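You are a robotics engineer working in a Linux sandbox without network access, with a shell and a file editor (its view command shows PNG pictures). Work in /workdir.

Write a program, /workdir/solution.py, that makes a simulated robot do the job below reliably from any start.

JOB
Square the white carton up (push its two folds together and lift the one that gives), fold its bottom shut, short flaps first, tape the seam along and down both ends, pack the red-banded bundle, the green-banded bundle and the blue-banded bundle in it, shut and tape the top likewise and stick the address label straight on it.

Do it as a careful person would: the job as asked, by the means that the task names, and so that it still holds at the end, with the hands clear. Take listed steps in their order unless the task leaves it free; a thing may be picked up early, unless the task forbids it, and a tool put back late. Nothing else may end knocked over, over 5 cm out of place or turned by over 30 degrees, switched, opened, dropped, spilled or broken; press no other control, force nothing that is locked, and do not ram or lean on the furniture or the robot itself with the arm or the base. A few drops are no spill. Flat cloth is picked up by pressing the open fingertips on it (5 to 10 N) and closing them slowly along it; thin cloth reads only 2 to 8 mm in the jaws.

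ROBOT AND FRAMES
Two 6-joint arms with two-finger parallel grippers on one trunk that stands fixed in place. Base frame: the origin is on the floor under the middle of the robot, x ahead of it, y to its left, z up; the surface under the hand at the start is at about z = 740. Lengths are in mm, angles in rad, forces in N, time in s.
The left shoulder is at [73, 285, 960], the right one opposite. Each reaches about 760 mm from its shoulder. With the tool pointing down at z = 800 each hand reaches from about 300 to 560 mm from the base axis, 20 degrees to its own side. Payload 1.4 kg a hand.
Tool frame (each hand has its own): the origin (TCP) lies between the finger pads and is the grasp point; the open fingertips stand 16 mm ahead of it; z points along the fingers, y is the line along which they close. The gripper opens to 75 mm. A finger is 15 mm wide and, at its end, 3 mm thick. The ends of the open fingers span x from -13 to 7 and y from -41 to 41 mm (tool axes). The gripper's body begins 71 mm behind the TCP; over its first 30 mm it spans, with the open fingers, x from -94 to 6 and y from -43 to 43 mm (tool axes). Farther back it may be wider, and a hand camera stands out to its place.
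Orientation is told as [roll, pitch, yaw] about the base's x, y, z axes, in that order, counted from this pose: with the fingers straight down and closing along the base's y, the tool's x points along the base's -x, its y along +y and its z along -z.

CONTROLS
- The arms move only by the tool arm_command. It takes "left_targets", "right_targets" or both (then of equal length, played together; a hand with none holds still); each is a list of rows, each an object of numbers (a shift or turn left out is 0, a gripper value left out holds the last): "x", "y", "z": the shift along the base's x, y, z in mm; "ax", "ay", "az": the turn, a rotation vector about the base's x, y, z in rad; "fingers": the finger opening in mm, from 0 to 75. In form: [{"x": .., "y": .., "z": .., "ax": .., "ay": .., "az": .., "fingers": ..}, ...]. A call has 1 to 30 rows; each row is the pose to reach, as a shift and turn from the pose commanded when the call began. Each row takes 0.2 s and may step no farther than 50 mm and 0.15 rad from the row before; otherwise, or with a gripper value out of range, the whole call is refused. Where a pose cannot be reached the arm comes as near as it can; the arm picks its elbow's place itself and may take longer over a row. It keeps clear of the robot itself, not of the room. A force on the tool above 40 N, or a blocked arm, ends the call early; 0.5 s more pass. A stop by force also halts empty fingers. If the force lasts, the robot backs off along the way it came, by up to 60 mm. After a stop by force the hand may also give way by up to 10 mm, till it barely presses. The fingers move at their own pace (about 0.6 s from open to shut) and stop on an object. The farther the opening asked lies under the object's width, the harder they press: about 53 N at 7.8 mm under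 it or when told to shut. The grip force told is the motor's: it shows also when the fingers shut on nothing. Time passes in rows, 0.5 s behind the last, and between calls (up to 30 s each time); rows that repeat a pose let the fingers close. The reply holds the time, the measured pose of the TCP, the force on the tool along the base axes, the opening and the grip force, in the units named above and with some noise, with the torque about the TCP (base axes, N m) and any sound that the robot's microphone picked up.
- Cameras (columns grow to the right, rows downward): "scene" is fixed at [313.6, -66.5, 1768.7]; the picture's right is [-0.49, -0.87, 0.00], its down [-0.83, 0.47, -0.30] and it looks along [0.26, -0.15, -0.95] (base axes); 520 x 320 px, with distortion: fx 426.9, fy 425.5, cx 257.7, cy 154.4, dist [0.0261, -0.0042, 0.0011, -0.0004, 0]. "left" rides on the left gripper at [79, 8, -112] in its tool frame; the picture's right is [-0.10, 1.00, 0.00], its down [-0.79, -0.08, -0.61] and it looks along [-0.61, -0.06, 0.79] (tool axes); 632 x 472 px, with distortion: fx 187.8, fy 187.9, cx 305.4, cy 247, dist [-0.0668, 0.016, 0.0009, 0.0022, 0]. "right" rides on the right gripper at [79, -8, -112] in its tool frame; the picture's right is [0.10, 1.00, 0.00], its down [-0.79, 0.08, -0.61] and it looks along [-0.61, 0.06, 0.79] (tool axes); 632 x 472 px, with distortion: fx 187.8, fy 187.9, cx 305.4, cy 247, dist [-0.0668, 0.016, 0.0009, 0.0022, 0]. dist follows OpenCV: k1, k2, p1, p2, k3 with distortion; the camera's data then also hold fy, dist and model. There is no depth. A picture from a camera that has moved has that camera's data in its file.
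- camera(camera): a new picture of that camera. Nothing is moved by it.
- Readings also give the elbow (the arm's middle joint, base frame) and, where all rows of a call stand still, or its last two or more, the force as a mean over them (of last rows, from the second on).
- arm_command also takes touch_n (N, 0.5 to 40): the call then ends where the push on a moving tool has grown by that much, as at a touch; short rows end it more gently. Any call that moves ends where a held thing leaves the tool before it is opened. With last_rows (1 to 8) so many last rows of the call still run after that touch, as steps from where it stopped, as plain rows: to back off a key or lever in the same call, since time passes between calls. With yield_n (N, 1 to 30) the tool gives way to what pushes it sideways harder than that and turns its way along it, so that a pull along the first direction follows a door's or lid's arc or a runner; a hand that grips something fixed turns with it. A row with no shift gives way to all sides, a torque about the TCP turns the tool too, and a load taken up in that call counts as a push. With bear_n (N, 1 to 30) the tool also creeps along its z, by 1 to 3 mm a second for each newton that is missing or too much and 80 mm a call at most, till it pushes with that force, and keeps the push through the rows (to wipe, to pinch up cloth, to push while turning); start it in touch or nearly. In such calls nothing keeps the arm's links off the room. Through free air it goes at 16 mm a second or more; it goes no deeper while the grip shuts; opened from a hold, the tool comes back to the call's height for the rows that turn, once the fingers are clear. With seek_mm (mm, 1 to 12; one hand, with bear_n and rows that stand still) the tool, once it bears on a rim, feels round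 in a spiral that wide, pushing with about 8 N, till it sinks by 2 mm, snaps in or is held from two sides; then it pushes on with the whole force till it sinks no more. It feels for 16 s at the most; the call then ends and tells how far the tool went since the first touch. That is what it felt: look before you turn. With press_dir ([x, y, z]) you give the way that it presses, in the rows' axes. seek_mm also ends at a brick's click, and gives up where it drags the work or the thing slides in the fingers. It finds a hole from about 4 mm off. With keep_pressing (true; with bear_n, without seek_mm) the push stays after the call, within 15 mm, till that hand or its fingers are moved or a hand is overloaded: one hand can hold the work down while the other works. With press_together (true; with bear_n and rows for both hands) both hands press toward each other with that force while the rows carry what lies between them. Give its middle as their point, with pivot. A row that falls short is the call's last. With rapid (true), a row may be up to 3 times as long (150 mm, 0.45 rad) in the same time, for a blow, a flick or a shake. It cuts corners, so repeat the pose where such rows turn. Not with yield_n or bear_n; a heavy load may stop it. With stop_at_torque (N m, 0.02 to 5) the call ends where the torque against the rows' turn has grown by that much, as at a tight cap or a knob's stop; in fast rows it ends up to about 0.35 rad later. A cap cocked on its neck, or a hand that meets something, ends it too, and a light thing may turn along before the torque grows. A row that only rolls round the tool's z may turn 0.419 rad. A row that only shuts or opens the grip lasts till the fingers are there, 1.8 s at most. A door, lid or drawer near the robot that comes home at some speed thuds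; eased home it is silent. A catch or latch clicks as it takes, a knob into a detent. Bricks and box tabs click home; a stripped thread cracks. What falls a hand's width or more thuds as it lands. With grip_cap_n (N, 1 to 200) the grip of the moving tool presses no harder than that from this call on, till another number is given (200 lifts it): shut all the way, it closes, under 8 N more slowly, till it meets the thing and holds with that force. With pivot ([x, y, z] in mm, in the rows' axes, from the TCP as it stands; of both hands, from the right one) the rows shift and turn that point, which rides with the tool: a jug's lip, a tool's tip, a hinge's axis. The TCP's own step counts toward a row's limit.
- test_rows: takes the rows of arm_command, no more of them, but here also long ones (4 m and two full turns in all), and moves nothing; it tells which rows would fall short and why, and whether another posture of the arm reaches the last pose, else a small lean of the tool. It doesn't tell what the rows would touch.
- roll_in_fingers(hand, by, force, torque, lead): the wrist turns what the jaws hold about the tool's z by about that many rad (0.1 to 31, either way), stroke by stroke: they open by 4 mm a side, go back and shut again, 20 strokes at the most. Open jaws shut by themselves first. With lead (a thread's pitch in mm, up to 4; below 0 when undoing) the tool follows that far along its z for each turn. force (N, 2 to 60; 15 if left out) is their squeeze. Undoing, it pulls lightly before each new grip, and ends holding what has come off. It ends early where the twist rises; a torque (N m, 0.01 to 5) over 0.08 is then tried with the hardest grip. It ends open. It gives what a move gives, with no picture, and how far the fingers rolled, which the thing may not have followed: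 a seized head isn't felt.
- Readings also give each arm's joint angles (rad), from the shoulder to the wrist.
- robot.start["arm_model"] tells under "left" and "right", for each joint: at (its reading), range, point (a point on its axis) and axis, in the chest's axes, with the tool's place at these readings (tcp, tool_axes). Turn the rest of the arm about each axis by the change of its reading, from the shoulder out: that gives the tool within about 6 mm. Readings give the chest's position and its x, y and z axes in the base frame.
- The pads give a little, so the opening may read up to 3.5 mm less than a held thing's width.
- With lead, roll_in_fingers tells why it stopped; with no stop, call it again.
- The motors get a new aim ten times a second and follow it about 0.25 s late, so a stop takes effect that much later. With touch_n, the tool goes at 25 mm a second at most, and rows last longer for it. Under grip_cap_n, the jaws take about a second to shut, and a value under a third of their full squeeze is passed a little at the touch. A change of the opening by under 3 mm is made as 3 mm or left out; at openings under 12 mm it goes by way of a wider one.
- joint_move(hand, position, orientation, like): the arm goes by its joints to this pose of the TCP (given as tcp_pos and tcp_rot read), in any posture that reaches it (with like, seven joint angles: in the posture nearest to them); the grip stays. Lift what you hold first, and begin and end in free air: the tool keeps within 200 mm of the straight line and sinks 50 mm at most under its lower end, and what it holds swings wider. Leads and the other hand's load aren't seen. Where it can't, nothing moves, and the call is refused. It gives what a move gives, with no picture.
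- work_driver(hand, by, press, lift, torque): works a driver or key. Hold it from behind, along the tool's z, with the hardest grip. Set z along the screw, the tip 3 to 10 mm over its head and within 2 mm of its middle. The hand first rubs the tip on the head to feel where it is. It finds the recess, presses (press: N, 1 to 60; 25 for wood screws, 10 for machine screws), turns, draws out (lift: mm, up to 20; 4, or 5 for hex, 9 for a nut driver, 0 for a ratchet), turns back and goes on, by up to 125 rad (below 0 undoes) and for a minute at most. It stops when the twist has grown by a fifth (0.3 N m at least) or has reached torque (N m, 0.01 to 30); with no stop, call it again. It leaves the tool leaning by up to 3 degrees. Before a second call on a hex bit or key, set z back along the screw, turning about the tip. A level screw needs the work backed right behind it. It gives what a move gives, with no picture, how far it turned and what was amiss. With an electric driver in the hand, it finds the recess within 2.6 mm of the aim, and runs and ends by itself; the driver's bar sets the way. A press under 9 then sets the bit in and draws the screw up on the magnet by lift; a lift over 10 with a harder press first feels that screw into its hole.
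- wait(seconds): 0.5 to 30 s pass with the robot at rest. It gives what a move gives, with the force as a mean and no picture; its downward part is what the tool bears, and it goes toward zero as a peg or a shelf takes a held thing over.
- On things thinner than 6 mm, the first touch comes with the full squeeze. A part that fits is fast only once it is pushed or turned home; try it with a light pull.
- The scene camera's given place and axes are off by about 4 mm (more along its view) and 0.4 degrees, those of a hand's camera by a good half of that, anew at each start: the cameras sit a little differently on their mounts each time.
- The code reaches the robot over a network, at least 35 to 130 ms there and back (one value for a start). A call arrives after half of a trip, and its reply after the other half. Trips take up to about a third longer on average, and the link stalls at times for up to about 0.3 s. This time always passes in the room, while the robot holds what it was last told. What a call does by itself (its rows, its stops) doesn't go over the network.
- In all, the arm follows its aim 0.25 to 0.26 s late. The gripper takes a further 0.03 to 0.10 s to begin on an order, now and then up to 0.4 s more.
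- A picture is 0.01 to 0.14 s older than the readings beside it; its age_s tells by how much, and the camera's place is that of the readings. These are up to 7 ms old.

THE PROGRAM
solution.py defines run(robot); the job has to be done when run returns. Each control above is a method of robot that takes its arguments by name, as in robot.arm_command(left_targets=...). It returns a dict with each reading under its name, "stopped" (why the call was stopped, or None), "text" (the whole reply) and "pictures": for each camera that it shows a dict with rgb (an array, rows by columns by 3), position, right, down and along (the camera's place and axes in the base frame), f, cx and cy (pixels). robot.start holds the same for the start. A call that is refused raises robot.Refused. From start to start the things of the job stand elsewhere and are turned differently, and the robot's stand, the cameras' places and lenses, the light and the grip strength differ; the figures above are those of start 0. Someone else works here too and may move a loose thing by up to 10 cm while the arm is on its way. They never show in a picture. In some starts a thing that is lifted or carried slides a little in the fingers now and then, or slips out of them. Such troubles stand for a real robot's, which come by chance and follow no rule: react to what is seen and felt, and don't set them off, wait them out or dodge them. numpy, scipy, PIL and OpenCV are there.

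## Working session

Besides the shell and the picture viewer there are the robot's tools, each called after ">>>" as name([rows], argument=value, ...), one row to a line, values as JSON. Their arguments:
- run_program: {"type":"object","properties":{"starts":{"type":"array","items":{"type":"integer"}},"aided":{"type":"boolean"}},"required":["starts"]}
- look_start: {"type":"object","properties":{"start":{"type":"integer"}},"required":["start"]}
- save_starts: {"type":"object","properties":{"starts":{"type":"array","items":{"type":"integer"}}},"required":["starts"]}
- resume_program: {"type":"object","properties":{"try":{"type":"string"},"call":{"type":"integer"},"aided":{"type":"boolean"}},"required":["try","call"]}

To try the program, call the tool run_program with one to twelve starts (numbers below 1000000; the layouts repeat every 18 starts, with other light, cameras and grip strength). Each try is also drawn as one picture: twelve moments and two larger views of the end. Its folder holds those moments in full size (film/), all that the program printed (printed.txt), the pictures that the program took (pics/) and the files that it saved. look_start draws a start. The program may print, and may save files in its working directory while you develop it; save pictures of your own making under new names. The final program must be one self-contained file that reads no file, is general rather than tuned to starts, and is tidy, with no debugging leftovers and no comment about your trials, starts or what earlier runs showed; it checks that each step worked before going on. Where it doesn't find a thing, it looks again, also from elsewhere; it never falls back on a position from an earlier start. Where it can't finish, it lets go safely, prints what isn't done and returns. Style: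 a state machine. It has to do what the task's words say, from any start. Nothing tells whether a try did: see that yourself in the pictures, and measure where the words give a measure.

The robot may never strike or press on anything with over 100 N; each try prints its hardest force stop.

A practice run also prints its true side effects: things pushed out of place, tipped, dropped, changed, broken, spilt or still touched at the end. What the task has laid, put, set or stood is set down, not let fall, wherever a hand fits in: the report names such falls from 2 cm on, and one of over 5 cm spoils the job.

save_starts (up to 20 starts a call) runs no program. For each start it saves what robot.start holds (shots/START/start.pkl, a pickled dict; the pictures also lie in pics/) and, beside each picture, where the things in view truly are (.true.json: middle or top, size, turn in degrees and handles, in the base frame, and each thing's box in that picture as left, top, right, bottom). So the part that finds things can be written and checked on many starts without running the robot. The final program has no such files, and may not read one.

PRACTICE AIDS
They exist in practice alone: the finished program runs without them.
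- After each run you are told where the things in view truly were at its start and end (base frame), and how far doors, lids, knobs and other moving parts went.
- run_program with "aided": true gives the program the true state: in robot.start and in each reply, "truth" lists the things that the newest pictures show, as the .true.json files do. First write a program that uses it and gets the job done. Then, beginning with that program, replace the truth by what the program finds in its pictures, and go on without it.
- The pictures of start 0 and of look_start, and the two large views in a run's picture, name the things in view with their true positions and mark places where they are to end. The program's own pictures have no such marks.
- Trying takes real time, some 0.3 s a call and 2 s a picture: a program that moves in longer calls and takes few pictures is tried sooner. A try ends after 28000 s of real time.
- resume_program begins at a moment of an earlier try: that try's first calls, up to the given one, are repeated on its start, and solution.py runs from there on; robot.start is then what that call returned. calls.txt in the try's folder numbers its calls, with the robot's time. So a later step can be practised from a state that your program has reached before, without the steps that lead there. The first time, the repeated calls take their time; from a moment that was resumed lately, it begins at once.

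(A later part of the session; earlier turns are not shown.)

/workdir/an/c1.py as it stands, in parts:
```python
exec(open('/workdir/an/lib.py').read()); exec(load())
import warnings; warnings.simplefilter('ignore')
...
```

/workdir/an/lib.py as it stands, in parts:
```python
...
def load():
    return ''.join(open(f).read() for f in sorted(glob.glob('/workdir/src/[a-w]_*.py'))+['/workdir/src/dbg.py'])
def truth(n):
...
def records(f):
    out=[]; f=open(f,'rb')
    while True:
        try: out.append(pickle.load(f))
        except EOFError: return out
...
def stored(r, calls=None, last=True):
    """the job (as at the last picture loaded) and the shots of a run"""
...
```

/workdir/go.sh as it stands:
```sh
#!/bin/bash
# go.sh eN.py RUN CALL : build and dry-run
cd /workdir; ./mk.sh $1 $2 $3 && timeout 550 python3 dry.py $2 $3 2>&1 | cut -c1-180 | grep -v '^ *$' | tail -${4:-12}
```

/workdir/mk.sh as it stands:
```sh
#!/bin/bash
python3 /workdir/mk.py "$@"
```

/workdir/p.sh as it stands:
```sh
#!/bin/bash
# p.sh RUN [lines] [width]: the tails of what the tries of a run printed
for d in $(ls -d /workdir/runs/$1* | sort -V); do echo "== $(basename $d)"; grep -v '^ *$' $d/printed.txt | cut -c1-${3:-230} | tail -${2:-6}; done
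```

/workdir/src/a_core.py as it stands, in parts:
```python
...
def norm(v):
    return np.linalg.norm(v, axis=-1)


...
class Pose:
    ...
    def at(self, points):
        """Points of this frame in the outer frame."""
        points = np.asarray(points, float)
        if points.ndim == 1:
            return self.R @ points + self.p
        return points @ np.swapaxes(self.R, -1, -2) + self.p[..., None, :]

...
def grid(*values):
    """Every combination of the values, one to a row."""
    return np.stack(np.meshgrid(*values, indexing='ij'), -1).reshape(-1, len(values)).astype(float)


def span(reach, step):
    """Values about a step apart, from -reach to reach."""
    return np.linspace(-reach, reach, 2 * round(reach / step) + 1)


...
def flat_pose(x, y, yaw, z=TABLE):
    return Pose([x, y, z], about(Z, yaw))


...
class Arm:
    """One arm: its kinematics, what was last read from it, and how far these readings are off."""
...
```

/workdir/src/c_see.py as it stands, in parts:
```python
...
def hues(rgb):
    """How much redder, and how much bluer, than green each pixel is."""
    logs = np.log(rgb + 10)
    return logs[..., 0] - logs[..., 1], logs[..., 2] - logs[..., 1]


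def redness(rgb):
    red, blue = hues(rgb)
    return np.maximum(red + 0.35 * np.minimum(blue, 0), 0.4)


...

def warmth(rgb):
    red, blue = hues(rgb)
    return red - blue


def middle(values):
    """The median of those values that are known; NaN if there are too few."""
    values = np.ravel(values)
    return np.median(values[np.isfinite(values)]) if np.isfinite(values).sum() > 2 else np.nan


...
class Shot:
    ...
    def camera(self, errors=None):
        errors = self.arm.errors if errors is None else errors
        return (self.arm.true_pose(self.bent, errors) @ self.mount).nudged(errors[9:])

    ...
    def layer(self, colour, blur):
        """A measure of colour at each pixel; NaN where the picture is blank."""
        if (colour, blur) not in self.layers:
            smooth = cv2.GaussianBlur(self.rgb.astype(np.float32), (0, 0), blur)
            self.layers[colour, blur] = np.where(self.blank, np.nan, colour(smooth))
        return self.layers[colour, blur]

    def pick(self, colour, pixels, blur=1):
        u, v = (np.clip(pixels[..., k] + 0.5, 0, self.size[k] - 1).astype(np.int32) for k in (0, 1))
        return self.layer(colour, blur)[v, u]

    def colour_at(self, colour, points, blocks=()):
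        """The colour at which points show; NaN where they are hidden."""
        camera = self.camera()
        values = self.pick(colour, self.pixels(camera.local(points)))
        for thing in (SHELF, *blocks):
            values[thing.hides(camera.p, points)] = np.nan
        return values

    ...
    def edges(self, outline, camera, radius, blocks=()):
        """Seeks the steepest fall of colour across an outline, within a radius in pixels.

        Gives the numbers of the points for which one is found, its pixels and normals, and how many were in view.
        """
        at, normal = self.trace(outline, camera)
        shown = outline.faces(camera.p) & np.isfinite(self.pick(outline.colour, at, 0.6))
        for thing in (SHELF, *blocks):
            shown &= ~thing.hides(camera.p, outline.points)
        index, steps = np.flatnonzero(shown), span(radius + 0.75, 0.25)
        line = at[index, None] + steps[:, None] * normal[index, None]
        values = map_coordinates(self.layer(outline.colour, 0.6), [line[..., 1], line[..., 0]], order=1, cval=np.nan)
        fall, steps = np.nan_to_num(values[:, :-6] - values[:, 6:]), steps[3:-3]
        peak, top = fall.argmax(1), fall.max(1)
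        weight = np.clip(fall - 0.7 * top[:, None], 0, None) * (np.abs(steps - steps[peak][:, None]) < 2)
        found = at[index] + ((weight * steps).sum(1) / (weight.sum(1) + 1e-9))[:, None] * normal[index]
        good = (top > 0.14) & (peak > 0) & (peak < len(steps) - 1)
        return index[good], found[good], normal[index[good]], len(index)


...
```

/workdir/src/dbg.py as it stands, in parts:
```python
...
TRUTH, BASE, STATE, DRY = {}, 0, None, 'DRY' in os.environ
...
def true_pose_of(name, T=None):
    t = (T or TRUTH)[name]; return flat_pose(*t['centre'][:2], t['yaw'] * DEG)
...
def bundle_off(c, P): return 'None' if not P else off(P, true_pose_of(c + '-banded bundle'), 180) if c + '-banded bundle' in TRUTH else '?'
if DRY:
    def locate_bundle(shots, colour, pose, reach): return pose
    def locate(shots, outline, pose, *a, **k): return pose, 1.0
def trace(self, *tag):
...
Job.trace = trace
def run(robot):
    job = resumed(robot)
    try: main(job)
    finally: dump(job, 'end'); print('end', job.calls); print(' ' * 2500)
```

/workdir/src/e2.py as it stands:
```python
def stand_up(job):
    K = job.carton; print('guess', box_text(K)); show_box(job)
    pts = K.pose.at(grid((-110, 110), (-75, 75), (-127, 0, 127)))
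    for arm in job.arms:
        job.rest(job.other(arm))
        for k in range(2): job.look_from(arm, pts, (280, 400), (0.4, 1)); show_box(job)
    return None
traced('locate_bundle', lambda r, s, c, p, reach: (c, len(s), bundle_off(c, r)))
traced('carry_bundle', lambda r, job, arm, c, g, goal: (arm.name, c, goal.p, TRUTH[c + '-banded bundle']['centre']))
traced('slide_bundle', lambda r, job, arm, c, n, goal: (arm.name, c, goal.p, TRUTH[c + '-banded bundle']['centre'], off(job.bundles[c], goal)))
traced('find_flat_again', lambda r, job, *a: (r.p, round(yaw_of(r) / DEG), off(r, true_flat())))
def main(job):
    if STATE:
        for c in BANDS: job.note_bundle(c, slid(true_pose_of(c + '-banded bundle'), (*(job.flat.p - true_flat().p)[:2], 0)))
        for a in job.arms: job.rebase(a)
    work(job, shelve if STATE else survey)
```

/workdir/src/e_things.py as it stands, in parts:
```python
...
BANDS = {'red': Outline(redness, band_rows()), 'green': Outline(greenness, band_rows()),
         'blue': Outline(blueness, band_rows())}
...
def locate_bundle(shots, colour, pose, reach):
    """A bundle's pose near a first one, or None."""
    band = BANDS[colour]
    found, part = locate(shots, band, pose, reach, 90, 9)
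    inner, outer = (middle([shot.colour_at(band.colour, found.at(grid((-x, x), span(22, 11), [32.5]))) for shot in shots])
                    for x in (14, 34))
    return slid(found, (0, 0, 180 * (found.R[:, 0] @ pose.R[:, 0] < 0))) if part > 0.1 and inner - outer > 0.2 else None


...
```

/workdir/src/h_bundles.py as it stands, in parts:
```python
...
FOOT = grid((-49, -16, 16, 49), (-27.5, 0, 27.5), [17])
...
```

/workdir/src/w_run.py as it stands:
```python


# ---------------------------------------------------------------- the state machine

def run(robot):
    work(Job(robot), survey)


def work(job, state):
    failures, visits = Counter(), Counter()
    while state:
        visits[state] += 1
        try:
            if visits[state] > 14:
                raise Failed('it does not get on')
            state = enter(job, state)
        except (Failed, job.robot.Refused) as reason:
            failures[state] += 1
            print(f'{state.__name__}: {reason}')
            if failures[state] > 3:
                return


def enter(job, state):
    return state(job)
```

```bash
cd /workdir && cat >> src/dbg.py <<'EOF'
if DRY:
    _tp = Arm.true_pose
    Arm.true_pose = lambda self, bent=None, errors=None: self.aim.pose if bent is None and self.aim else _tp(self, bent, errors)
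EOF
for n in 1:70 6:69 ; do echo "== $n"; ./go.sh e2.py 079_start${n%:*} ${n#*:} 132 | grep -v 'locate_b\|bundle\| | ' | tail -7; done; ./mk.sh e2.py
```

```text
== 1:70
guess [ 445. -122.  817.] yaw -95 [ 0. -1.  0.] th 81 L0 R0 F0 B0
[147]  [ 381. -275.  747.] yaw -107 [ 0. -1.  0.] th 2 L0 R-0 F0 B0
[150]  [ 381. -275.  747.] yaw -107 [ 0. -1.  0.] th 2 L0 R-0 F0 B0
[152]  [ 381. -275.  747.] yaw -107 [ 0. -1.  0.] th 2 L0 R-0 F0 B0
[155]  [ 381. -275.  747.] yaw -107 [ 0. -1.  0.] th 2 L0 R-0 F0 B0
[157]  [ 381. -275.  747.] yaw -107 [ 0. -1.  0.] th 2 L0 R-0 F0 B0
end 157
== 6:69
guess [ 310. -152.  817.] yaw -95 [ 0. -1.  0.] th 81 L0 R0 F0 B0
[145]  [ 258. -301.  747.] yaw -135 [ 0. -1. -0.] th 2 L0 R0 F0 B0
[148]  [ 258. -301.  747.] yaw -135 [ 0. -1. -0.] th 2 L0 R0 F0 B0
[150]  [ 258. -301.  747.] yaw -135 [ 0. -1. -0.] th 2 L0 R0 F0 B0
[153]  [ 258. -301.  747.] yaw -135 [ 0. -1. -0.] th 2 L0 R0 F0 B0
[155]  [ 258. -301.  747.] yaw -135 [ 0. -1. -0.] th 2 L0 R0 F0 B0
end 155
```

>>> run_program(starts=[0,2,6,9,17], aided=true)

```text
start 0: the program ran to its end; ended at 537 s after 270 calls; force stops 0; side effects: none; picture: runs/080_start0/film.png
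truly, at the start (base frame, mm): red-banded bundle middle [694.0, -12.0, 757.0], turned -123.0 degrees; white carton inside top [479.0, -303.0, 818.0], turned -173.0 degrees; green-banded bundle middle [444.0, -148.0, 757.0], turned -157.0 degrees; blue-banded bundle middle [647.0, -138.0, 757.0], turned 94.0 degrees; address label middle [766.0, -201.0, 815.0], turned -109.0 degrees; white carton back wall middle [336.0, -367.0, 751.0], turned to 178.0 degrees (shut 90.0, open 0.0); white carton back top flap middle [348.0, -455.0, 751.0], turned to 0.0 degrees (shut 90.0, open 0.0); white carton back bottom flap middle [325.0, -278.0, 751.0], turned to 0.0 degrees (shut 90.0, open 0.0); white carton right bottom flap middle [291.0, -287.0, 744.0], turned to -0.0 degrees (shut 90.0, open 0.0); white carton front top flap middle [496.0, -436.0, 742.0], turned to 0.0 degrees (shut 90.0, open 0.0); white carton left wall middle [520.0, -343.0, 748.0], turned to 2.0 degrees (shut 90.0, open 0.0); white carton left top flap middle [531.0, -427.0, 748.0], turned to 0.0 degrees (shut 90.0, open 0.0); white carton front bottom flap middle [474.0, -259.0, 742.0], turned to 0.0 degrees (shut 90.0, open 0.0); white carton left bottom flap middle [509.0, -259.0, 748.0], turned to 0.0 degrees (shut 90.0, open 0.0); red tape gun middle [223.0, -677.0, 769.0], turned -36.0 degrees; carton leaflet middle [677.0, -596.0, 873.0], turned -139.0 degrees
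truly, at the end (base frame, mm): red-banded bundle middle [694.0, -12.0, 757.0], turned -123.0 degrees; white carton inside top [479.0, -303.0, 818.0], turned -173.0 degrees; green-banded bundle middle [444.0, -148.0, 757.0], turned -157.0 degrees; blue-banded bundle middle [647.0, -138.0, 757.0], turned 94.0 degrees; address label middle [766.0, -201.0, 815.0], turned -109.0 degrees; white carton back top flap middle [348.0, -455.0, 751.0], turned to 0.0 degrees (shut 90.0, open 0.0); red tape gun middle [223.0, -677.0, 769.0], turned -36.0 degrees; white carton back wall middle [336.0, -367.0, 751.0], turned to 178.0 degrees (shut 90.0, open 0.0); white carton right bottom flap middle [291.0, -287.0, 744.0], turned to -0.0 degrees (shut 90.0, open 0.0); white carton back bottom flap middle [325.0, -278.0, 751.0], turned to 0.0 degrees (shut 90.0, open 0.0); white carton front top flap middle [496.0, -436.0, 742.0], turned to 0.0 degrees (shut 90.0, open 0.0)
truly, parts that move: white carton back wall turns from 90 (shut) to 0 (open) degrees: 178 at the start, 178 to 178 on the way, 178 at the end; white carton back top flap turns from 90 (shut) to 0 (open) degrees: 0 at the start, 0 to 0 on the way, 0 at the end; white carton back bottom flap turns from 90 (shut) to 0 (open) degrees: 0 at the start, 0 to 0 on the way, 0 at the end; white carton right bottom flap turns from 90 (shut) to 0 (open) degrees: -0 at the start, -0 to -0 on the way, -0 at the end; white carton front top flap turns from 90 (shut) to 0 (open) degrees: 0 at the start, 0 to 0 on the way, 0 at the end; white carton left wall turns from 90 (shut) to 0 (open) degrees: 2 at the start, 2 to 2 on the way, 2 at the end; white carton left top flap turns from 90 (shut) to 0 (open) degrees: 0 at the start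, 0 to 0 on the way, 0 at the end; white carton front bottom flap turns from 90 (shut) to 0 (open) degrees: 0 at the start, 0 to 0 on the way, 0 at the end

start 2: the program ran to its end; ended at 511 s after 270 calls; force stops 0; side effects: none; picture: runs/080_start2/film.png
truly, at the start (base frame, mm): red-banded bundle middle [573.0, 25.0, 757.0], turned 38.0 degrees; white carton inside top [370.0, -274.0, 818.0], turned -159.0 degrees; green-banded bundle middle [546.0, -172.0, 757.0], turned -129.0 degrees; blue-banded bundle middle [599.0, -282.0, 757.0], turned 128.0 degrees; address label middle [667.0, -33.0, 815.0], turned -127.0 degrees; white carton back bottom flap middle [214.0, -285.0, 751.0], turned to 0.0 degrees (shut 90.0, open 0.0); white carton back wall middle [245.0, -368.0, 751.0], turned to 178.0 degrees (shut 90.0, open 0.0); white carton front bottom flap middle [354.0, -232.0, 742.0], turned to 0.0 degrees (shut 90.0, open 0.0); white carton left bottom flap middle [388.0, -224.0, 748.0], turned to 0.0 degrees (shut 90.0, open 0.0); white carton left wall middle [418.0, -303.0, 748.0], turned to 2.0 degrees (shut 90.0, open 0.0); white carton right bottom flap middle [182.0, -301.0, 744.0], turned to -0.0 degrees (shut 90.0, open 0.0); white carton back top flap middle [277.0, -451.0, 751.0], turned to 0.0 degrees (shut 90.0, open 0.0); white carton front top flap middle [417.0, -399.0, 742.0], turned to 0.0 degrees (shut 90.0, open 0.0); white carton left top flap middle [448.0, -383.0, 748.0], turned to 0.0 degrees (shut 90.0, open 0.0); white carton right top flap middle [242.0, -460.0, 744.0], turned to -0.0 degrees (shut 90.0, open 0.0); red tape gun middle [200.0, -585.0, 769.0], turned -48.0 degrees
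truly, at the end (base frame, mm): red-banded bundle middle [573.0, 25.0, 757.0], turned 38.0 degrees; white carton inside top [370.0, -274.0, 818.0], turned -159.0 degrees; green-banded bundle middle [546.0, -172.0, 757.0], turned -129.0 degrees; blue-banded bundle middle [599.0, -282.0, 757.0], turned 128.0 degrees; address label middle [667.0, -33.0, 815.0], turned -127.0 degrees; red tape gun middle [200.0, -585.0, 769.0], turned -48.0 degrees; white carton back top flap middle [277.0, -451.0, 751.0], turned to 0.0 degrees (shut 90.0, open 0.0); white carton right top flap middle [242.0, -460.0, 744.0], turned to -0.0 degrees (shut 90.0, open 0.0); white carton back wall middle [245.0, -368.0, 751.0], turned to 178.0 degrees (shut 90.0, open 0.0); white carton front top flap middle [417.0, -399.0, 742.0], turned to 0.0 degrees (shut 90.0, open 0.0); white carton back bottom flap middle [214.0, -285.0, 751.0], turned to 0.0 degrees (shut 90.0, open 0.0); white carton left top flap middle [448.0, -383.0, 748.0], turned to 0.0 degrees (shut 90.0, open 0.0); white carton left wall middle [418.0, -303.0, 748.0], turned to 2.0 degrees (shut 90.0, open 0.0)
truly, parts that move: white carton back bottom flap turns from 90 (shut) to 0 (open) degrees: 0 at the start, 0 to 0 on the way, 0 at the end; white carton back wall turns from 90 (shut) to 0 (open) degrees: 178 at the start, 178 to 178 on the way, 178 at the end; white carton front bottom flap turns from 90 (shut) to 0 (open) degrees: 0 at the start, 0 to 0 on the way, 0 at the end; white carton left bottom flap turns from 90 (shut) to 0 (open) degrees: 0 at the start, 0 to 0 on the way, 0 at the end; white carton left wall turns from 90 (shut) to 0 (open) degrees: 2 at the start, 2 to 2 on the way, 2 at the end; white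 carton right bottom flap turns from 90 (shut) to 0 (open) degrees: -0 at the start, -0 to -0 on the way, -0 at the end; white carton back top flap turns from 90 (shut) to 0 (open) degrees: 0 at the start, 0 to 0 on the way, 0 at the end; white carton front top flap turns from 90 (shut) to 0 (open) degrees: 0 at the start, 0 to 0 on the way, 0 at the end

start 6: the program ran to its end; ended at 528 s after 271 calls; force stops 0; side effects: none; picture: runs/080_start6/film.png
truly, at the start (base frame, mm): red-banded bundle middle [506.0, -210.0, 757.0], turned -76.0 degrees; white carton inside top [280.0, -216.0, 818.0], turned -135.0 degrees; green-banded bundle middle [407.0, -18.0, 757.0], turned 102.0 degrees; blue-banded bundle middle [508.0, 81.0, 757.0], turned -119.0 degrees; address label middle [590.0, -110.0, 815.0], turned -135.0 degrees; white carton front top flap middle [374.0, -310.0, 742.0], turned to 0.0 degrees (shut 90.0, open 0.0); white carton back top flap middle [268.0, -416.0, 751.0], turned to 0.0 degrees (shut 90.0, open 0.0); white carton left top flap middle [396.0, -283.0, 748.0], turned to 0.0 degrees (shut 90.0, open 0.0); white carton back wall middle [205.0, -354.0, 751.0], turned to 178.0 degrees (shut 90.0, open 0.0); white carton left wall middle [336.0, -223.0, 748.0], turned to 2.0 degrees (shut 90.0, open 0.0); carton leaflet middle [505.0, -547.0, 873.0], turned -135.0 degrees; white carton left bottom flap middle [276.0, -163.0, 748.0], turned to 0.0 degrees (shut 90.0, open 0.0); white carton front bottom flap middle [248.0, -185.0, 742.0], turned to 0.0 degrees (shut 90.0, open 0.0); white carton back bottom flap middle [142.0, -291.0, 751.0], turned to 0.0 degrees (shut 90.0, open 0.0); red tape gun middle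 [30.0, -548.0, 769.0], turned -35.0 degrees; label feeder middle [609.0, -128.0, 777.0], turned -135.0 degrees
truly, at the end (base frame, mm): red-banded bundle middle [506.0, -210.0, 757.0], turned -76.0 degrees; white carton inside top [280.0, -216.0, 818.0], turned -135.0 degrees; green-banded bundle middle [407.0, -18.0, 757.0], turned 102.0 degrees; blue-banded bundle middle [508.0, 81.0, 757.0], turned -119.0 degrees; address label middle [590.0, -110.0, 815.0], turned -135.0 degrees; white carton back top flap middle [268.0, -416.0, 751.0], turned to 0.0 degrees (shut 90.0, open 0.0); red tape gun middle [30.0, -548.0, 769.0], turned -35.0 degrees; carton leaflet middle [505.0, -547.0, 873.0], turned -135.0 degrees; white carton back wall middle [205.0, -354.0, 751.0], turned to 178.0 degrees (shut 90.0, open 0.0); white carton back bottom flap middle [142.0, -291.0, 751.0], turned to 0.0 degrees (shut 90.0, open 0.0); white carton front top flap middle [374.0, -310.0, 742.0], turned to 0.0 degrees (shut 90.0, open 0.0); white carton left top flap middle [396.0, -283.0, 748.0], turned to 0.0 degrees (shut 90.0, open 0.0)
truly, parts that move: white carton front top flap turns from 90 (shut) to 0 (open) degrees: 0 at the start, 0 to 0 on the way, 0 at the end; white carton back top flap turns from 90 (shut) to 0 (open) degrees: 0 at the start, 0 to 0 on the way, 0 at the end; white carton left top flap turns from 90 (shut) to 0 (open) degrees: 0 at the start, 0 to 0 on the way, 0 at the end; white carton back wall turns from 90 (shut) to 0 (open) degrees: 178 at the start, 178 to 178 on the way, 178 at the end; white carton left wall turns from 90 (shut) to 0 (open) degrees: 2 at the start, 2 to 2 on the way, 2 at the end; white carton left bottom flap turns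 from 90 (shut) to 0 (open) degrees: 0 at the start, 0 to 0 on the way, 0 at the end; white carton front bottom flap turns from 90 (shut) to 0 (open) degrees: 0 at the start, 0 to 0 on the way, 0 at the end; white carton back bottom flap turns from 90 (shut) to 0 (open) degrees: 0 at the start, 0 to 0 on the way, 0 at the end

start 9: the program ran to its end; ended at 538 s after 270 calls; force stops 0; side effects: none; picture: runs/080_start9/film.png
truly, at the start (base frame, mm): red-banded bundle middle [495.0, 30.0, 757.0], turned 66.0 degrees; white carton inside top [345.0, -142.0, 818.0], turned -135.0 degrees; green-banded bundle middle [691.0, 24.0, 757.0], turned -104.0 degrees; blue-banded bundle middle [598.0, -149.0, 757.0], turned -34.0 degrees; address label middle [735.0, -76.0, 815.0], turned -134.0 degrees; white carton left wall middle [401.0, -149.0, 748.0], turned to 2.0 degrees (shut 90.0, open 0.0); white carton front bottom flap middle [313.0, -111.0, 742.0], turned to 0.0 degrees (shut 90.0, open 0.0); white carton left bottom flap middle [341.0, -89.0, 748.0], turned to 0.0 degrees (shut 90.0, open 0.0); white carton back wall middle [271.0, -280.0, 751.0], turned to 178.0 degrees (shut 90.0, open 0.0); white carton front top flap middle [439.0, -236.0, 742.0], turned to 0.0 degrees (shut 90.0, open 0.0); white carton left top flap middle [461.0, -208.0, 748.0], turned to 0.0 degrees (shut 90.0, open 0.0); white carton back bottom flap middle [208.0, -218.0, 751.0], turned to 0.0 degrees (shut 90.0, open 0.0); white carton back top flap middle [334.0, -343.0, 751.0], turned to 0.0 degrees (shut 90.0, open 0.0); carton leaflet middle [576.0, -476.0, 873.0], turned -135.0 degrees; red tape gun middle [146.0, -551.0, 769.0], turned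 -23.0 degrees
truly, at the end (base frame, mm): white carton middle [376.0, -174.0, 742.0], turned -135.0 degrees; red-banded bundle middle [495.0, 30.0, 757.0], turned 66.0 degrees; white carton inside top [345.0, -142.0, 818.0], turned -135.0 degrees; green-banded bundle middle [691.0, 24.0, 757.0], turned -104.0 degrees; blue-banded bundle middle [598.0, -149.0, 757.0], turned -34.0 degrees; address label middle [735.0, -76.0, 815.0], turned -134.0 degrees; red tape gun middle [146.0, -551.0, 769.0], turned -23.0 degrees; white carton back top flap middle [334.0, -343.0, 751.0], turned to 0.0 degrees (shut 90.0, open 0.0); white carton back wall middle [271.0, -280.0, 751.0], turned to 178.0 degrees (shut 90.0, open 0.0); carton leaflet middle [576.0, -476.0, 873.0], turned -135.0 degrees; letter u block middle [-18.0, -598.0, 752.0], turned -127.0 degrees
truly, parts that move: white carton left wall turns from 90 (shut) to 0 (open) degrees: 2 at the start, 2 to 2 on the way, 2 at the end; white carton front bottom flap turns from 90 (shut) to 0 (open) degrees: 0 at the start, 0 to 0 on the way, 0 at the end; white carton left bottom flap turns from 90 (shut) to 0 (open) degrees: 0 at the start, 0 to 0 on the way, 0 at the end; white carton back wall turns from 90 (shut) to 0 (open) degrees: 178 at the start, 178 to 178 on the way, 178 at the end; white carton front top flap turns from 90 (shut) to 0 (open) degrees: 0 at the start, 0 to 0 on the way, 0 at the end; white carton left top flap turns from 90 (shut) to 0 (open) degrees: 0 at the start, 0 to 0 on the way, 0 at the end; white carton back bottom flap turns from 90 (shut) to 0 (open) degrees: 0 at the start, 0 to 0 on the way, 0 at the end; white carton back top flap turns from 90 (shut) to 0 (open) degrees: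 0 at the start, 0 to 0 on the way, 0 at the end

start 17: the program ran to its end; ended at 517 s after 269 calls; force stops 0; side effects: none; picture: runs/080_start17/film.png
truly, at the start (base frame, mm): red-banded bundle middle [671.0, -99.0, 757.0], turned 14.0 degrees; white carton inside top [348.0, -271.0, 818.0], turned -117.0 degrees; green-banded bundle middle [536.0, -51.0, 757.0], turned 14.0 degrees; blue-banded bundle middle [632.0, -246.0, 757.0], turned -13.0 degrees; address label middle [773.0, -175.0, 815.0], turned -120.0 degrees; white carton left bottom flap middle [329.0, -221.0, 748.0], turned to 0.0 degrees (shut 90.0, open 0.0); white carton front bottom flap middle [309.0, -251.0, 742.0], turned to 0.0 degrees (shut 90.0, open 0.0); white carton left wall middle [404.0, -260.0, 748.0], turned to 2.0 degrees (shut 90.0, open 0.0); white carton back bottom flap middle [240.0, -384.0, 751.0], turned to 0.0 degrees (shut 90.0, open 0.0); white carton back wall middle [319.0, -425.0, 751.0], turned to 178.0 degrees (shut 90.0, open 0.0); white carton left top flap middle [480.0, -299.0, 748.0], turned to 0.0 degrees (shut 90.0, open 0.0); white carton front top flap middle [467.0, -332.0, 742.0], turned to 0.0 degrees (shut 90.0, open 0.0); white carton back top flap middle [398.0, -466.0, 751.0], turned to 0.0 degrees (shut 90.0, open 0.0)
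truly, at the end (base frame, mm): white carton middle [388.0, -292.0, 742.0], turned -117.0 degrees; red-banded bundle middle [671.0, -99.0, 757.0], turned 14.0 degrees; white carton inside top [348.0, -271.0, 818.0], turned -117.0 degrees; green-banded bundle middle [536.0, -51.0, 757.0], turned 14.0 degrees; blue-banded bundle middle [632.0, -246.0, 757.0], turned -13.0 degrees; address label middle [773.0, -175.0, 815.0], turned -120.0 degrees; red tape gun middle [238.0, -651.0, 769.0], turned -44.0 degrees; white carton back wall middle [319.0, -425.0, 751.0], turned to 178.0 degrees (shut 90.0, open 0.0); white carton back bottom flap middle [240.0, -384.0, 751.0], turned to 0.0 degrees (shut 90.0, open 0.0); white carton back top flap middle [398.0, -466.0, 751.0], turned to 0.0 degrees (shut 90.0, open 0.0); white carton front bottom flap middle [309.0, -251.0, 742.0], turned to 0.0 degrees (shut 90.0, open 0.0)
truly, parts that move: white carton left bottom flap turns from 90 (shut) to 0 (open) degrees: 0 at the start, 0 to 0 on the way, 0 at the end; white carton front bottom flap turns from 90 (shut) to 0 (open) degrees: 0 at the start, 0 to 0 on the way, 0 at the end; white carton left wall turns from 90 (shut) to 0 (open) degrees: 2 at the start, 2 to 2 on the way, 2 at the end; white carton back bottom flap turns from 90 (shut) to 0 (open) degrees: 0 at the start, 0 to 0 on the way, 0 at the end; white carton back wall turns from 90 (shut) to 0 (open) degrees: 178 at the start, 178 to 178 on the way, 178 at the end; white carton left top flap turns from 90 (shut) to 0 (open) degrees: 0 at the start, 0 to 0 on the way, 0 at the end; white carton front top flap turns from 90 (shut) to 0 (open) degrees: 0 at the start, 0 to 0 on the way, 0 at the end; white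 carton back top flap turns from 90 (shut) to 0 (open) degrees: 0 at the start, 0 to 0 on the way, 0 at the end
```

```bash
cd /workdir && ./p.sh 080_start0 8; ./p.sh 080_start6 8 | tail -7
```

```text
== 080_start0
   locate_bundle ('red', 6, 'None')
   locate_bundle ('green', 6, '(-15 1 -0.3)')
   locate_bundle ('blue', 6, '(-12 2 -2.5)')
   locate_bundle ('red', 6, 'None')
   locate_bundle ('green', 6, '(-14 1 0.3)')
   locate_bundle ('blue', 6, '(-12 2 -2.7)')
survey: not found: the red-banded bundle
end 270
   locate_bundle ('green', 6, 'None')
   locate_bundle ('blue', 6, 'None')
   locate_bundle ('red', 6, '(-0 -0 -0.2)')
   locate_bundle ('green', 6, '(2 -1 -3.8)')
   locate_bundle ('blue', 6, 'None')
survey: not found: the blue-banded bundle
end 271
```

```bash
cd /workdir && cat > an/b1.py <<'EOF'
exec(open('/workdir/an/lib.py').read().replace("['/workdir/src/dbg.py']","['/workdir/src/dbg.py']")); exec(load().replace("if DRY:\n    def locate_bundle","if 0:\n    def locate_bundle"))
import warnings; warnings.simplefilter('ignore')
for n in (0,2,6,9,17):
    calls=[r[0] for r in records(f'/workdir/runs/080_start{n}/shots.pkl')][27:33]
    job,S=stored(f'080_start{n}',calls); out=''
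    for c,band in BANDS.items():
        found,part=locate(S,band,flat_pose(500,-50,0),(300,400),90,9)
        inner,outer=(middle([s.colour_at(band.colour,found.at(grid((-x,x),span(22,11),[32.5]))) for s in S]) for x in (14,34))
        out+=f' {c} {bundle_off(c,found)} p{part:.2f} {inner:.2f}/{outer:.2f}'
    print(n,out)
EOF
python3 an/b1.py
```

```text
0  red (-14 -2 -8.5) p0.42 0.40/0.40 green (-13 -1 -0.3) p0.89 0.66/0.12 blue (-10 -0 -3.7) p0.67 0.59/0.35
2  red (-17 -7 -6.2) p0.54 0.47/0.40 green (-14 -8 -7.5) p0.52 0.25/0.12 blue (-14 -4 4.1) p0.34 0.35/0.35
6  red (1 -2 -0.6) p0.89 0.62/0.40 green (2 -1 -3.5) p0.64 0.29/0.12 blue (-2 5 3.1) p0.23 0.35/0.35
9  red (-6 -5 -3.7) p0.62 0.54/0.40 green (-6 -8 -9.2) p0.71 0.30/0.12 blue (-6 -1 7.2) p0.49 0.43/0.35
17  red (-3 2 -4.2) p0.25 0.40/0.40 green (-1 3 2.4) p0.45 0.25/0.12 blue (-4 3 16.5) p0.23 0.35/0.35
```

```bash
cd /workdir && python3 - <<'EOF'
s=open('src/c_see.py').read()
a=s.index('def redness'); b=s.index('def warmth')
s=s[:a]+'''def unlettered(values):
    """Fills in the thin white lettering on a coloured ground."""
    return cv2.morphologyEx(values, cv2.MORPH_CLOSE, np.ones((5, 5)))


def redness(rgb):
    red, blue = hues(rgb)
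    return unlettered(np.maximum(red + 0.35 * np.minimum(blue, 0), 0.25))


def greenness(rgb):
    red, blue = hues(rgb)
    return unlettered(1.5 * np.maximum(-red - np.maximum(blue, 0), -0.05))


def blueness(rgb):
    return unlettered(np.maximum(-warmth(rgb), 0.15))


'''+s[b:]
s=s.replace('''            smooth = cv2.GaussianBlur(self.rgb.astype(np.float32), (0, 0), blur)
            self.layers[colour, blur] = np.where(self.blank, np.nan, colour(smooth))''','''            values = colour(cv2.GaussianBlur(self.rgb.astype(np.float32), (0, 0), 0.6))
            self.layers[colour, blur] = np.where(self.blank, np.nan, cv2.GaussianBlur(values, (0, 0), blur or 0.1))''')
s=s.replace("self.pick(outline.colour, at, 0.6)","self.pick(outline.colour, at, 0)").replace("self.layer(outline.colour, 0.6)","self.layer(outline.colour, 0)")
open('src/c_see.py','w').write(s)
EOF
cat >> an/b1.py <<'EOF'
    job,S=stored(f'080_start{n}',[r[0] for r in records(f'/workdir/runs/080_start{n}/shots.pkl')][7:33]); out=''
    for c,band in BANDS.items():
        T=true_pose_of(c+'-banded bundle')
        for s in sorted([s for s in S if np.isfinite(s.colour_at(whiteness,T.at(FOOT))).all()],key=lambda s:norm(s.camera().p-T.p))[:2]:
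            found,part=locate([s],band,T,120,90,9); inner,outer=(middle([s.colour_at(band.colour,found.at(grid((-x,x),span(22,11),[32.5])))]) for x in (14,34))
            out+=f' {c[0]}{bundle_off(c,found)}{part:.1f},{inner-outer:.1f}'
    print('   ',out)
EOF
python3 an/b1.py
```

```text
0  red (-15 -2 -4.8) p0.76 0.45/0.25 green (-13 -0 -0.5) p0.92 0.66/-0.07 blue (-13 -0 -1.2) p0.89 0.62/0.15
     r(-15 1 -0.2)0.9,0.4 r(-22 -11 3.1)0.5,0.2 g(-13 1 2.9)0.8,0.9 g(-13 -0 -0.3)1.0,0.8 b(-13 2 1.2)0.9,0.8 b(-12 3 0.7)1.0,0.7
2  red (-17 -8 -2.4) p0.72 0.49/0.25 green (-17 -6 -2.9) p0.84 0.29/-0.07 blue (-17 -3 3.6) p0.55 0.42/0.15
     r(-16 -6 -1.1)0.9,0.5 r(-18 -7 -1.2)0.8,0.3 g(-16 -6 -2.0)0.8,0.7 g(-18 -3 -0.9)0.9,0.6 b(-18 -3 0.9)0.8,0.6 b(-17 -3 -1.2)0.8,0.5
6  red (1 -2 -0.4) p1.00 0.64/0.25 green (0 -1 -0.2) p0.93 0.38/-0.08 blue (4 -1 -3.9) p0.42 0.29/0.15
     r(-1 0 0.2)0.9,0.3 r(-0 1 -0.7)1.0,0.5 g(-2 -1 -0.4)1.0,0.8 g(-0 1 0.3)1.0,0.6 b(-1 2 -0.8)0.8,0.5 b(3 -0 -5.8)0.6,0.2
9  red (-6 -3 -0.7) p0.89 0.56/0.25 green (-7 -6 -3.8) p0.92 0.34/-0.07 blue (-7 -2 3.5) p0.71 0.47/0.15
     r(-6 -3 0.0)1.0,0.5 r(-4 -4 -0.9)0.9,0.5 g(-10 -7 -1.4)1.0,0.5 g(-7 -9 -2.3)0.9,0.4 b(-7 -3 -0.1)0.8,0.8 b(-8 -1 2.2)0.7,0.7
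17  red (-4 -0 2.2) p0.57 0.41/0.25 green (-2 1 2.2) p0.84 0.28/-0.07 blue (-3 1 7.8) p0.44 0.28/0.15
     r(-5 2 -0.5)0.9,0.4 r(-3 3 -3.6)0.6,0.1 g(-2 2 -0.7)0.9,0.7 g(-3 5 0.1)0.5,0.4 b(-3 0 -2.4)0.8,0.6 b(-14 23 72.7)0.4,0.3
```

```bash
cd /workdir && sed -i 's/np.maximum(-warmth(rgb), 0.15)/np.maximum(-warmth(rgb), -0.2)/; s/np.minimum(blue, 0), 0.25))/np.minimum(blue, 0), 0.15))/' src/c_see.py && python3 an/b1.py
```

```text
0  red (-15 -1 -2.2) p0.82 0.44/0.15 green (-13 -0 -0.5) p0.92 0.66/-0.07 blue (-13 -0 -0.2) p0.95 0.61/-0.20
     r(-15 2 0.3)1.0,0.5 r(-21 -11 -1.2)0.8,0.3 g(-13 1 2.9)0.8,0.9 g(-13 -0 -0.3)1.0,0.8 b(-14 2 0.2)1.0,1.1 b(-13 3 -0.0)1.0,1.1
2  red (-17 -8 -1.7) p0.76 0.49/0.15 green (-17 -6 -2.9) p0.84 0.29/-0.07 blue (-18 -4 0.1) p0.92 0.41/-0.20
     r(-16 -6 -1.4)0.9,0.6 r(-18 -7 -0.8)0.8,0.4 g(-16 -6 -2.0)0.8,0.7 g(-18 -3 -0.9)0.9,0.6 b(-19 -4 -0.4)0.9,1.0 b(-19 -5 -0.6)1.0,0.9
6  red (1 -2 -0.5) p1.00 0.64/0.15 green (0 -1 -0.2) p0.93 0.38/-0.08 blue (-0 -2 -2.5) p0.86 0.30/-0.20
     r(-1 0 -0.6)1.0,0.4 r(-0 1 -1.0)1.0,0.6 g(-2 -1 -0.4)1.0,0.8 g(-0 1 0.3)1.0,0.6 b(-0 2 -1.3)0.8,0.9 b(2 0 -2.1)1.0,0.6
9  red (-6 -3 -0.1) p0.90 0.56/0.15 green (-7 -6 -3.8) p0.92 0.34/-0.07 blue (-7 -4 0.8) p0.95 0.46/-0.20
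     r(-7 -3 0.6)1.0,0.6 r(-4 -4 -0.6)1.0,0.6 g(-10 -7 -1.4)1.0,0.5 g(-7 -9 -2.3)0.9,0.4 b(-7 -3 -0.2)1.0,1.2 b(-9 -2 0.1)0.9,1.1
17  red (-4 -1 2.7) p0.69 0.39/0.15 green (-2 1 2.2) p0.84 0.28/-0.07 blue (-3 -0 2.3) p0.74 0.23/-0.20
     r(-5 2 0.3)1.0,0.5 r(-3 3 -1.4)0.8,0.2 g(-2 2 -0.7)0.9,0.7 g(-3 5 0.1)0.5,0.4 b(-2 1 -0.1)1.0,0.9 b(-4 3 -2.6)0.9,0.5
```

```bash
cd /workdir && sed -i 's/np.maximum(blue, 0), -0.05))/np.maximum(blue, 0), -0.1))/' src/c_see.py && sed -i 's/if part > 0.1 and inner - outer > 0.2 else/if part > 0.35 and inner > outer + 0.12 else/' src/e_things.py && sed -i 's/if failures\[state\] > 3:/if failures[state] > PATIENCE:/' src/w_run.py && sed -i 's/^def run(robot):/PATIENCE = 3\n\n\ndef run(robot):/' src/w_run.py && echo "PATIENCE = 1" >> src/dbg.py && ./mk.sh e2.py
```

```text
(no output)
```

>>> run_program(starts=[0,6,9], aided=true)

```text
start 0: the program ran to its end; ended at 382 s after 234 calls; force stops 0; side effects: bundle red is still touched; bundle green is still touched; picture: runs/081_start0/film.png
truly, at the start (base frame, mm): red-banded bundle middle [694.0, -12.0, 757.0], turned -123.0 degrees; white carton inside top [479.0, -303.0, 818.0], turned -173.0 degrees; green-banded bundle middle [444.0, -148.0, 757.0], turned -157.0 degrees; blue-banded bundle middle [647.0, -138.0, 757.0], turned 94.0 degrees; address label middle [766.0, -201.0, 815.0], turned -109.0 degrees; white carton back wall middle [336.0, -367.0, 751.0], turned to 178.0 degrees (shut 90.0, open 0.0); white carton back top flap middle [348.0, -455.0, 751.0], turned to 0.0 degrees (shut 90.0, open 0.0); white carton back bottom flap middle [325.0, -278.0, 751.0], turned to 0.0 degrees (shut 90.0, open 0.0); white carton right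 bottom flap middle [291.0, -287.0, 744.0], turned to -0.0 degrees (shut 90.0, open 0.0); white carton front top flap middle [496.0, -436.0, 742.0], turned to 0.0 degrees (shut 90.0, open 0.0); white carton left wall middle [520.0, -343.0, 748.0], turned to 2.0 degrees (shut 90.0, open 0.0); white carton left top flap middle [531.0, -427.0, 748.0], turned to 0.0 degrees (shut 90.0, open 0.0); white carton front bottom flap middle [474.0, -259.0, 742.0], turned to 0.0 degrees (shut 90.0, open 0.0); white carton left bottom flap middle [509.0, -259.0, 748.0], turned to 0.0 degrees (shut 90.0, open 0.0); red tape gun middle [223.0, -677.0, 769.0], turned -36.0 degrees; carton leaflet middle [677.0, -596.0, 873.0], turned -139.0 degrees
truly, at the end (base frame, mm): red-banded bundle middle [100.0, -8.0, 873.0], turned -15.0 degrees; white carton inside top [479.0, -303.0, 818.0], turned -173.0 degrees; blue-banded bundle middle [616.0, -130.0, 757.0], turned 107.0 degrees; address label middle [766.0, -201.0, 815.0], turned -109.0 degrees; white carton left bottom flap middle [509.0, -259.0, 748.0], turned to 0.0 degrees (shut 90.0, open 0.0); white carton front bottom flap middle [474.0, -259.0, 742.0], turned to 0.0 degrees (shut 90.0, open 0.0); white carton left wall middle [520.0, -343.0, 748.0], turned to 2.0 degrees (shut 90.0, open 0.0); white carton back bottom flap middle [325.0, -278.0, 751.0], turned to 0.0 degrees (shut 90.0, open 0.0); label feeder middle [791.0, -209.0, 777.0], turned -109.0 degrees; white carton left top flap middle [531.0, -427.0, 748.0], turned to 0.0 degrees (shut 90.0, open 0.0); white carton back wall middle [336.0, -367.0, 751.0], turned to 178.0 degrees (shut 90.0, open 0.0); white carton front top flap middle [496.0, -436.0, 742.0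], turned to 0.0 degrees (shut 90.0, open 0.0); white carton back top flap middle [348.0, -455.0, 751.0], turned to 0.0 degrees (shut 90.0, open 0.0)
truly, parts that move: white carton back wall turns from 90 (shut) to 0 (open) degrees: 178 at the start, 178 to 178 on the way, 178 at the end; white carton back top flap turns from 90 (shut) to 0 (open) degrees: 0 at the start, 0 to 0 on the way, 0 at the end; white carton back bottom flap turns from 90 (shut) to 0 (open) degrees: 0 at the start, 0 to 0 on the way, 0 at the end; white carton right bottom flap turns from 90 (shut) to 0 (open) degrees: -0 at the start, -0 to -0 on the way, -0 at the end; white carton front top flap turns from 90 (shut) to 0 (open) degrees: 0 at the start, 0 to 0 on the way, 0 at the end; white carton left wall turns from 90 (shut) to 0 (open) degrees: 2 at the start, 2 to 2 on the way, 2 at the end; white carton left top flap turns from 90 (shut) to 0 (open) degrees: 0 at the start, 0 to 0 on the way, 0 at the end; white carton front bottom flap turns from 90 (shut) to 0 (open) degrees: 0 at the start, 0 to 0 on the way, 0 at the end

start 6: the program ran to its end; ended at 283 s after 163 calls; force stops 0; side effects: bundle red is still touched; bundle green is still touched; bundle blue is still touched; picture: runs/081_start6/film.png
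truly, at the start (base frame, mm): red-banded bundle middle [506.0, -210.0, 757.0], turned -76.0 degrees; white carton inside top [280.0, -216.0, 818.0], turned -135.0 degrees; green-banded bundle middle [407.0, -18.0, 757.0], turned 102.0 degrees; blue-banded bundle middle [508.0, 81.0, 757.0], turned -119.0 degrees; address label middle [590.0, -110.0, 815.0], turned -135.0 degrees; white carton front top flap middle [374.0, -310.0, 742.0], turned to 0.0 degrees (shut 90.0, open 0.0); white carton back top flap middle [268.0, -416.0, 751.0], turned to 0.0 degrees (shut 90.0, open 0.0); white carton left top flap middle [396.0, -283.0, 748.0], turned to 0.0 degrees (shut 90.0, open 0.0); white carton back wall middle [205.0, -354.0, 751.0], turned to 178.0 degrees (shut 90.0, open 0.0); white carton left wall middle [336.0, -223.0, 748.0], turned to 2.0 degrees (shut 90.0, open 0.0); carton leaflet middle [505.0, -547.0, 873.0], turned -135.0 degrees; white carton left bottom flap middle [276.0, -163.0, 748.0], turned to 0.0 degrees (shut 90.0, open 0.0); white carton front bottom flap middle [248.0, -185.0, 742.0], turned to 0.0 degrees (shut 90.0, open 0.0); white carton back bottom flap middle [142.0, -291.0, 751.0], turned to 0.0 degrees (shut 90.0, open 0.0); red tape gun middle [30.0, -548.0, 769.0], turned -35.0 degrees; label feeder middle [609.0, -128.0, 777.0], turned -135.0 degrees
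truly, at the end (base frame, mm): white carton middle [317.0, -127.0, 742.0], turned -107.0 degrees; red-banded bundle middle [77.0, -105.0, 873.0], turned -15.0 degrees; white carton inside top [274.0, -115.0, 818.0], turned -107.0 degrees; green-banded bundle middle [81.0, -8.0, 873.0], turned -15.0 degrees; blue-banded bundle middle [80.0, 85.0, 873.0], turned -15.0 degrees; address label middle [590.0, -110.0, 815.0], turned -135.0 degrees; white carton back wall middle [274.0, -271.0, 751.0], turned to 178.0 degrees (shut 90.0, open 0.0); white carton back top flap middle [359.0, -297.0, 751.0], turned to 0.0 degrees (shut 90.0, open 0.0); white carton back bottom flap middle [189.0, -245.0, 751.0], turned to 0.0 degrees (shut 90.0, open 0.0); white carton front top flap middle [402.0, -153.0, 742.0], turned to 0.0 degrees (shut 90.0, open 0.0); white carton left wall middle [327.0, -94.0, 748.0], turned to 2.0 degrees (shut 90.0, open 0.0); white carton front bottom flap middle [232.0, -102.0, 742.0], turned to 0.1 degrees (shut 90.0, open 0.0); white carton left top flap middle [408.0, -118.0, 748.0], turned to 0.0 degrees (shut 90.0, open 0.0); white carton left bottom flap middle [246.0, -69.0, 748.0], turned to 0.0 degrees (shut 90.0, open 0.0); carton leaflet middle [505.0, -547.0, 873.0], turned -135.0 degrees; label feeder middle [609.0, -128.0, 777.0], turned -135.0 degrees
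truly, parts that move: white carton front top flap turns from 90 (shut) to 0 (open) degrees: 0 at the start, 0 to 0.1 on the way, 0 at the end; white carton back top flap turns from 90 (shut) to 0 (open) degrees: 0 at the start, 0 to 0 on the way, 0 at the end; white carton left top flap turns from 90 (shut) to 0 (open) degrees: 0 at the start, 0 to 0 on the way, 0 at the end; white carton back wall turns from 90 (shut) to 0 (open) degrees: 178 at the start, 178 to 178 on the way, 178 at the end; white carton left wall turns from 90 (shut) to 0 (open) degrees: 2 at the start, 2 to 2 on the way, 2 at the end; white carton left bottom flap turns from 90 (shut) to 0 (open) degrees: 0 at the start, 0 to 0 on the way, 0 at the end; white carton front bottom flap turns from 90 (shut) to 0 (open) degrees: 0 at the start, 0 to 0.1 on the way, 0.1 at the end; white carton back bottom flap turns from 90 (shut) to 0 (open) degrees: 0 at the start, 0 to 0 on the way, 0 at the end

start 9: the program ran to its end; ended at 225 s after 119 calls; force stops 0; side effects: bundle red is still touched; bundle blue is still touched; picture: runs/081_start9/film.png
truly, at the start (base frame, mm): red-banded bundle middle [495.0, 30.0, 757.0], turned 66.0 degrees; white carton inside top [345.0, -142.0, 818.0], turned -135.0 degrees; green-banded bundle middle [691.0, 24.0, 757.0], turned -104.0 degrees; blue-banded bundle middle [598.0, -149.0, 757.0], turned -34.0 degrees; address label middle [735.0, -76.0, 815.0], turned -134.0 degrees; white carton left wall middle [401.0, -149.0, 748.0], turned to 2.0 degrees (shut 90.0, open 0.0); white carton front bottom flap middle [313.0, -111.0, 742.0], turned to 0.0 degrees (shut 90.0, open 0.0); white carton left bottom flap middle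 [341.0, -89.0, 748.0], turned to 0.0 degrees (shut 90.0, open 0.0); white carton back wall middle [271.0, -280.0, 751.0], turned to 178.0 degrees (shut 90.0, open 0.0); white carton front top flap middle [439.0, -236.0, 742.0], turned to 0.0 degrees (shut 90.0, open 0.0); white carton left top flap middle [461.0, -208.0, 748.0], turned to 0.0 degrees (shut 90.0, open 0.0); white carton back bottom flap middle [208.0, -218.0, 751.0], turned to 0.0 degrees (shut 90.0, open 0.0); white carton back top flap middle [334.0, -343.0, 751.0], turned to 0.0 degrees (shut 90.0, open 0.0); carton leaflet middle [576.0, -476.0, 873.0], turned -135.0 degrees; red tape gun middle [146.0, -551.0, 769.0], turned -23.0 degrees
truly, at the end (base frame, mm): white carton middle [376.0, -174.0, 742.0], turned -135.0 degrees; red-banded bundle middle [86.0, -10.0, 873.0], turned -14.0 degrees; white carton inside top [345.0, -142.0, 818.0], turned -135.0 degrees; green-banded bundle middle [642.0, 36.0, 767.0], turned -106.0 degrees; blue-banded bundle middle [85.0, -103.0, 873.0], turned 0.0 degrees; address label middle [735.0, -76.0, 815.0], turned -134.0 degrees; label feeder middle [754.0, -94.0, 777.0], turned -134.0 degrees; white carton left wall middle [401.0, -149.0, 748.0], turned to 2.0 degrees (shut 90.0, open 0.0); white carton left top flap middle [461.0, -208.0, 748.0], turned to 0.0 degrees (shut 90.0, open 0.0); white carton left bottom flap middle [341.0, -89.0, 748.0], turned to 0.0 degrees (shut 90.0, open 0.0); white carton front top flap middle [439.0, -236.0, 742.0], turned to 0.0 degrees (shut 90.0, open 0.0); white carton front bottom flap middle [313.0, -111.0, 742.0], turned to 0.0 degrees (shut 90.0, open 0.0); white carton back top flap middle [334.0, -343.0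, 751.0], turned to 0.0 degrees (shut 90.0, open 0.0); red tape gun middle [146.0, -551.0, 769.0], turned -23.0 degrees; white carton back wall middle [271.0, -280.0, 751.0], turned to 178.0 degrees (shut 90.0, open 0.0); carton leaflet middle [576.0, -476.0, 873.0], turned -135.0 degrees
truly, parts that move: white carton left wall turns from 90 (shut) to 0 (open) degrees: 2 at the start, 2 to 2 on the way, 2 at the end; white carton front bottom flap turns from 90 (shut) to 0 (open) degrees: 0 at the start, 0 to 0 on the way, 0 at the end; white carton left bottom flap turns from 90 (shut) to 0 (open) degrees: 0 at the start, 0 to 0 on the way, 0 at the end; white carton back wall turns from 90 (shut) to 0 (open) degrees: 178 at the start, 178 to 178 on the way, 178 at the end; white carton front top flap turns from 90 (shut) to 0 (open) degrees: 0 at the start, 0 to 0 on the way, 0 at the end; white carton left top flap turns from 90 (shut) to 0 (open) degrees: 0 at the start, 0 to 0 on the way, 0 at the end; white carton back bottom flap turns from 90 (shut) to 0 (open) degrees: 0 at the start, 0 to 0 on the way, 0 at the end; white carton back top flap turns from 90 (shut) to 0 (open) degrees: 0 at the start, 0 to 0 on the way, 0 at the end
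```

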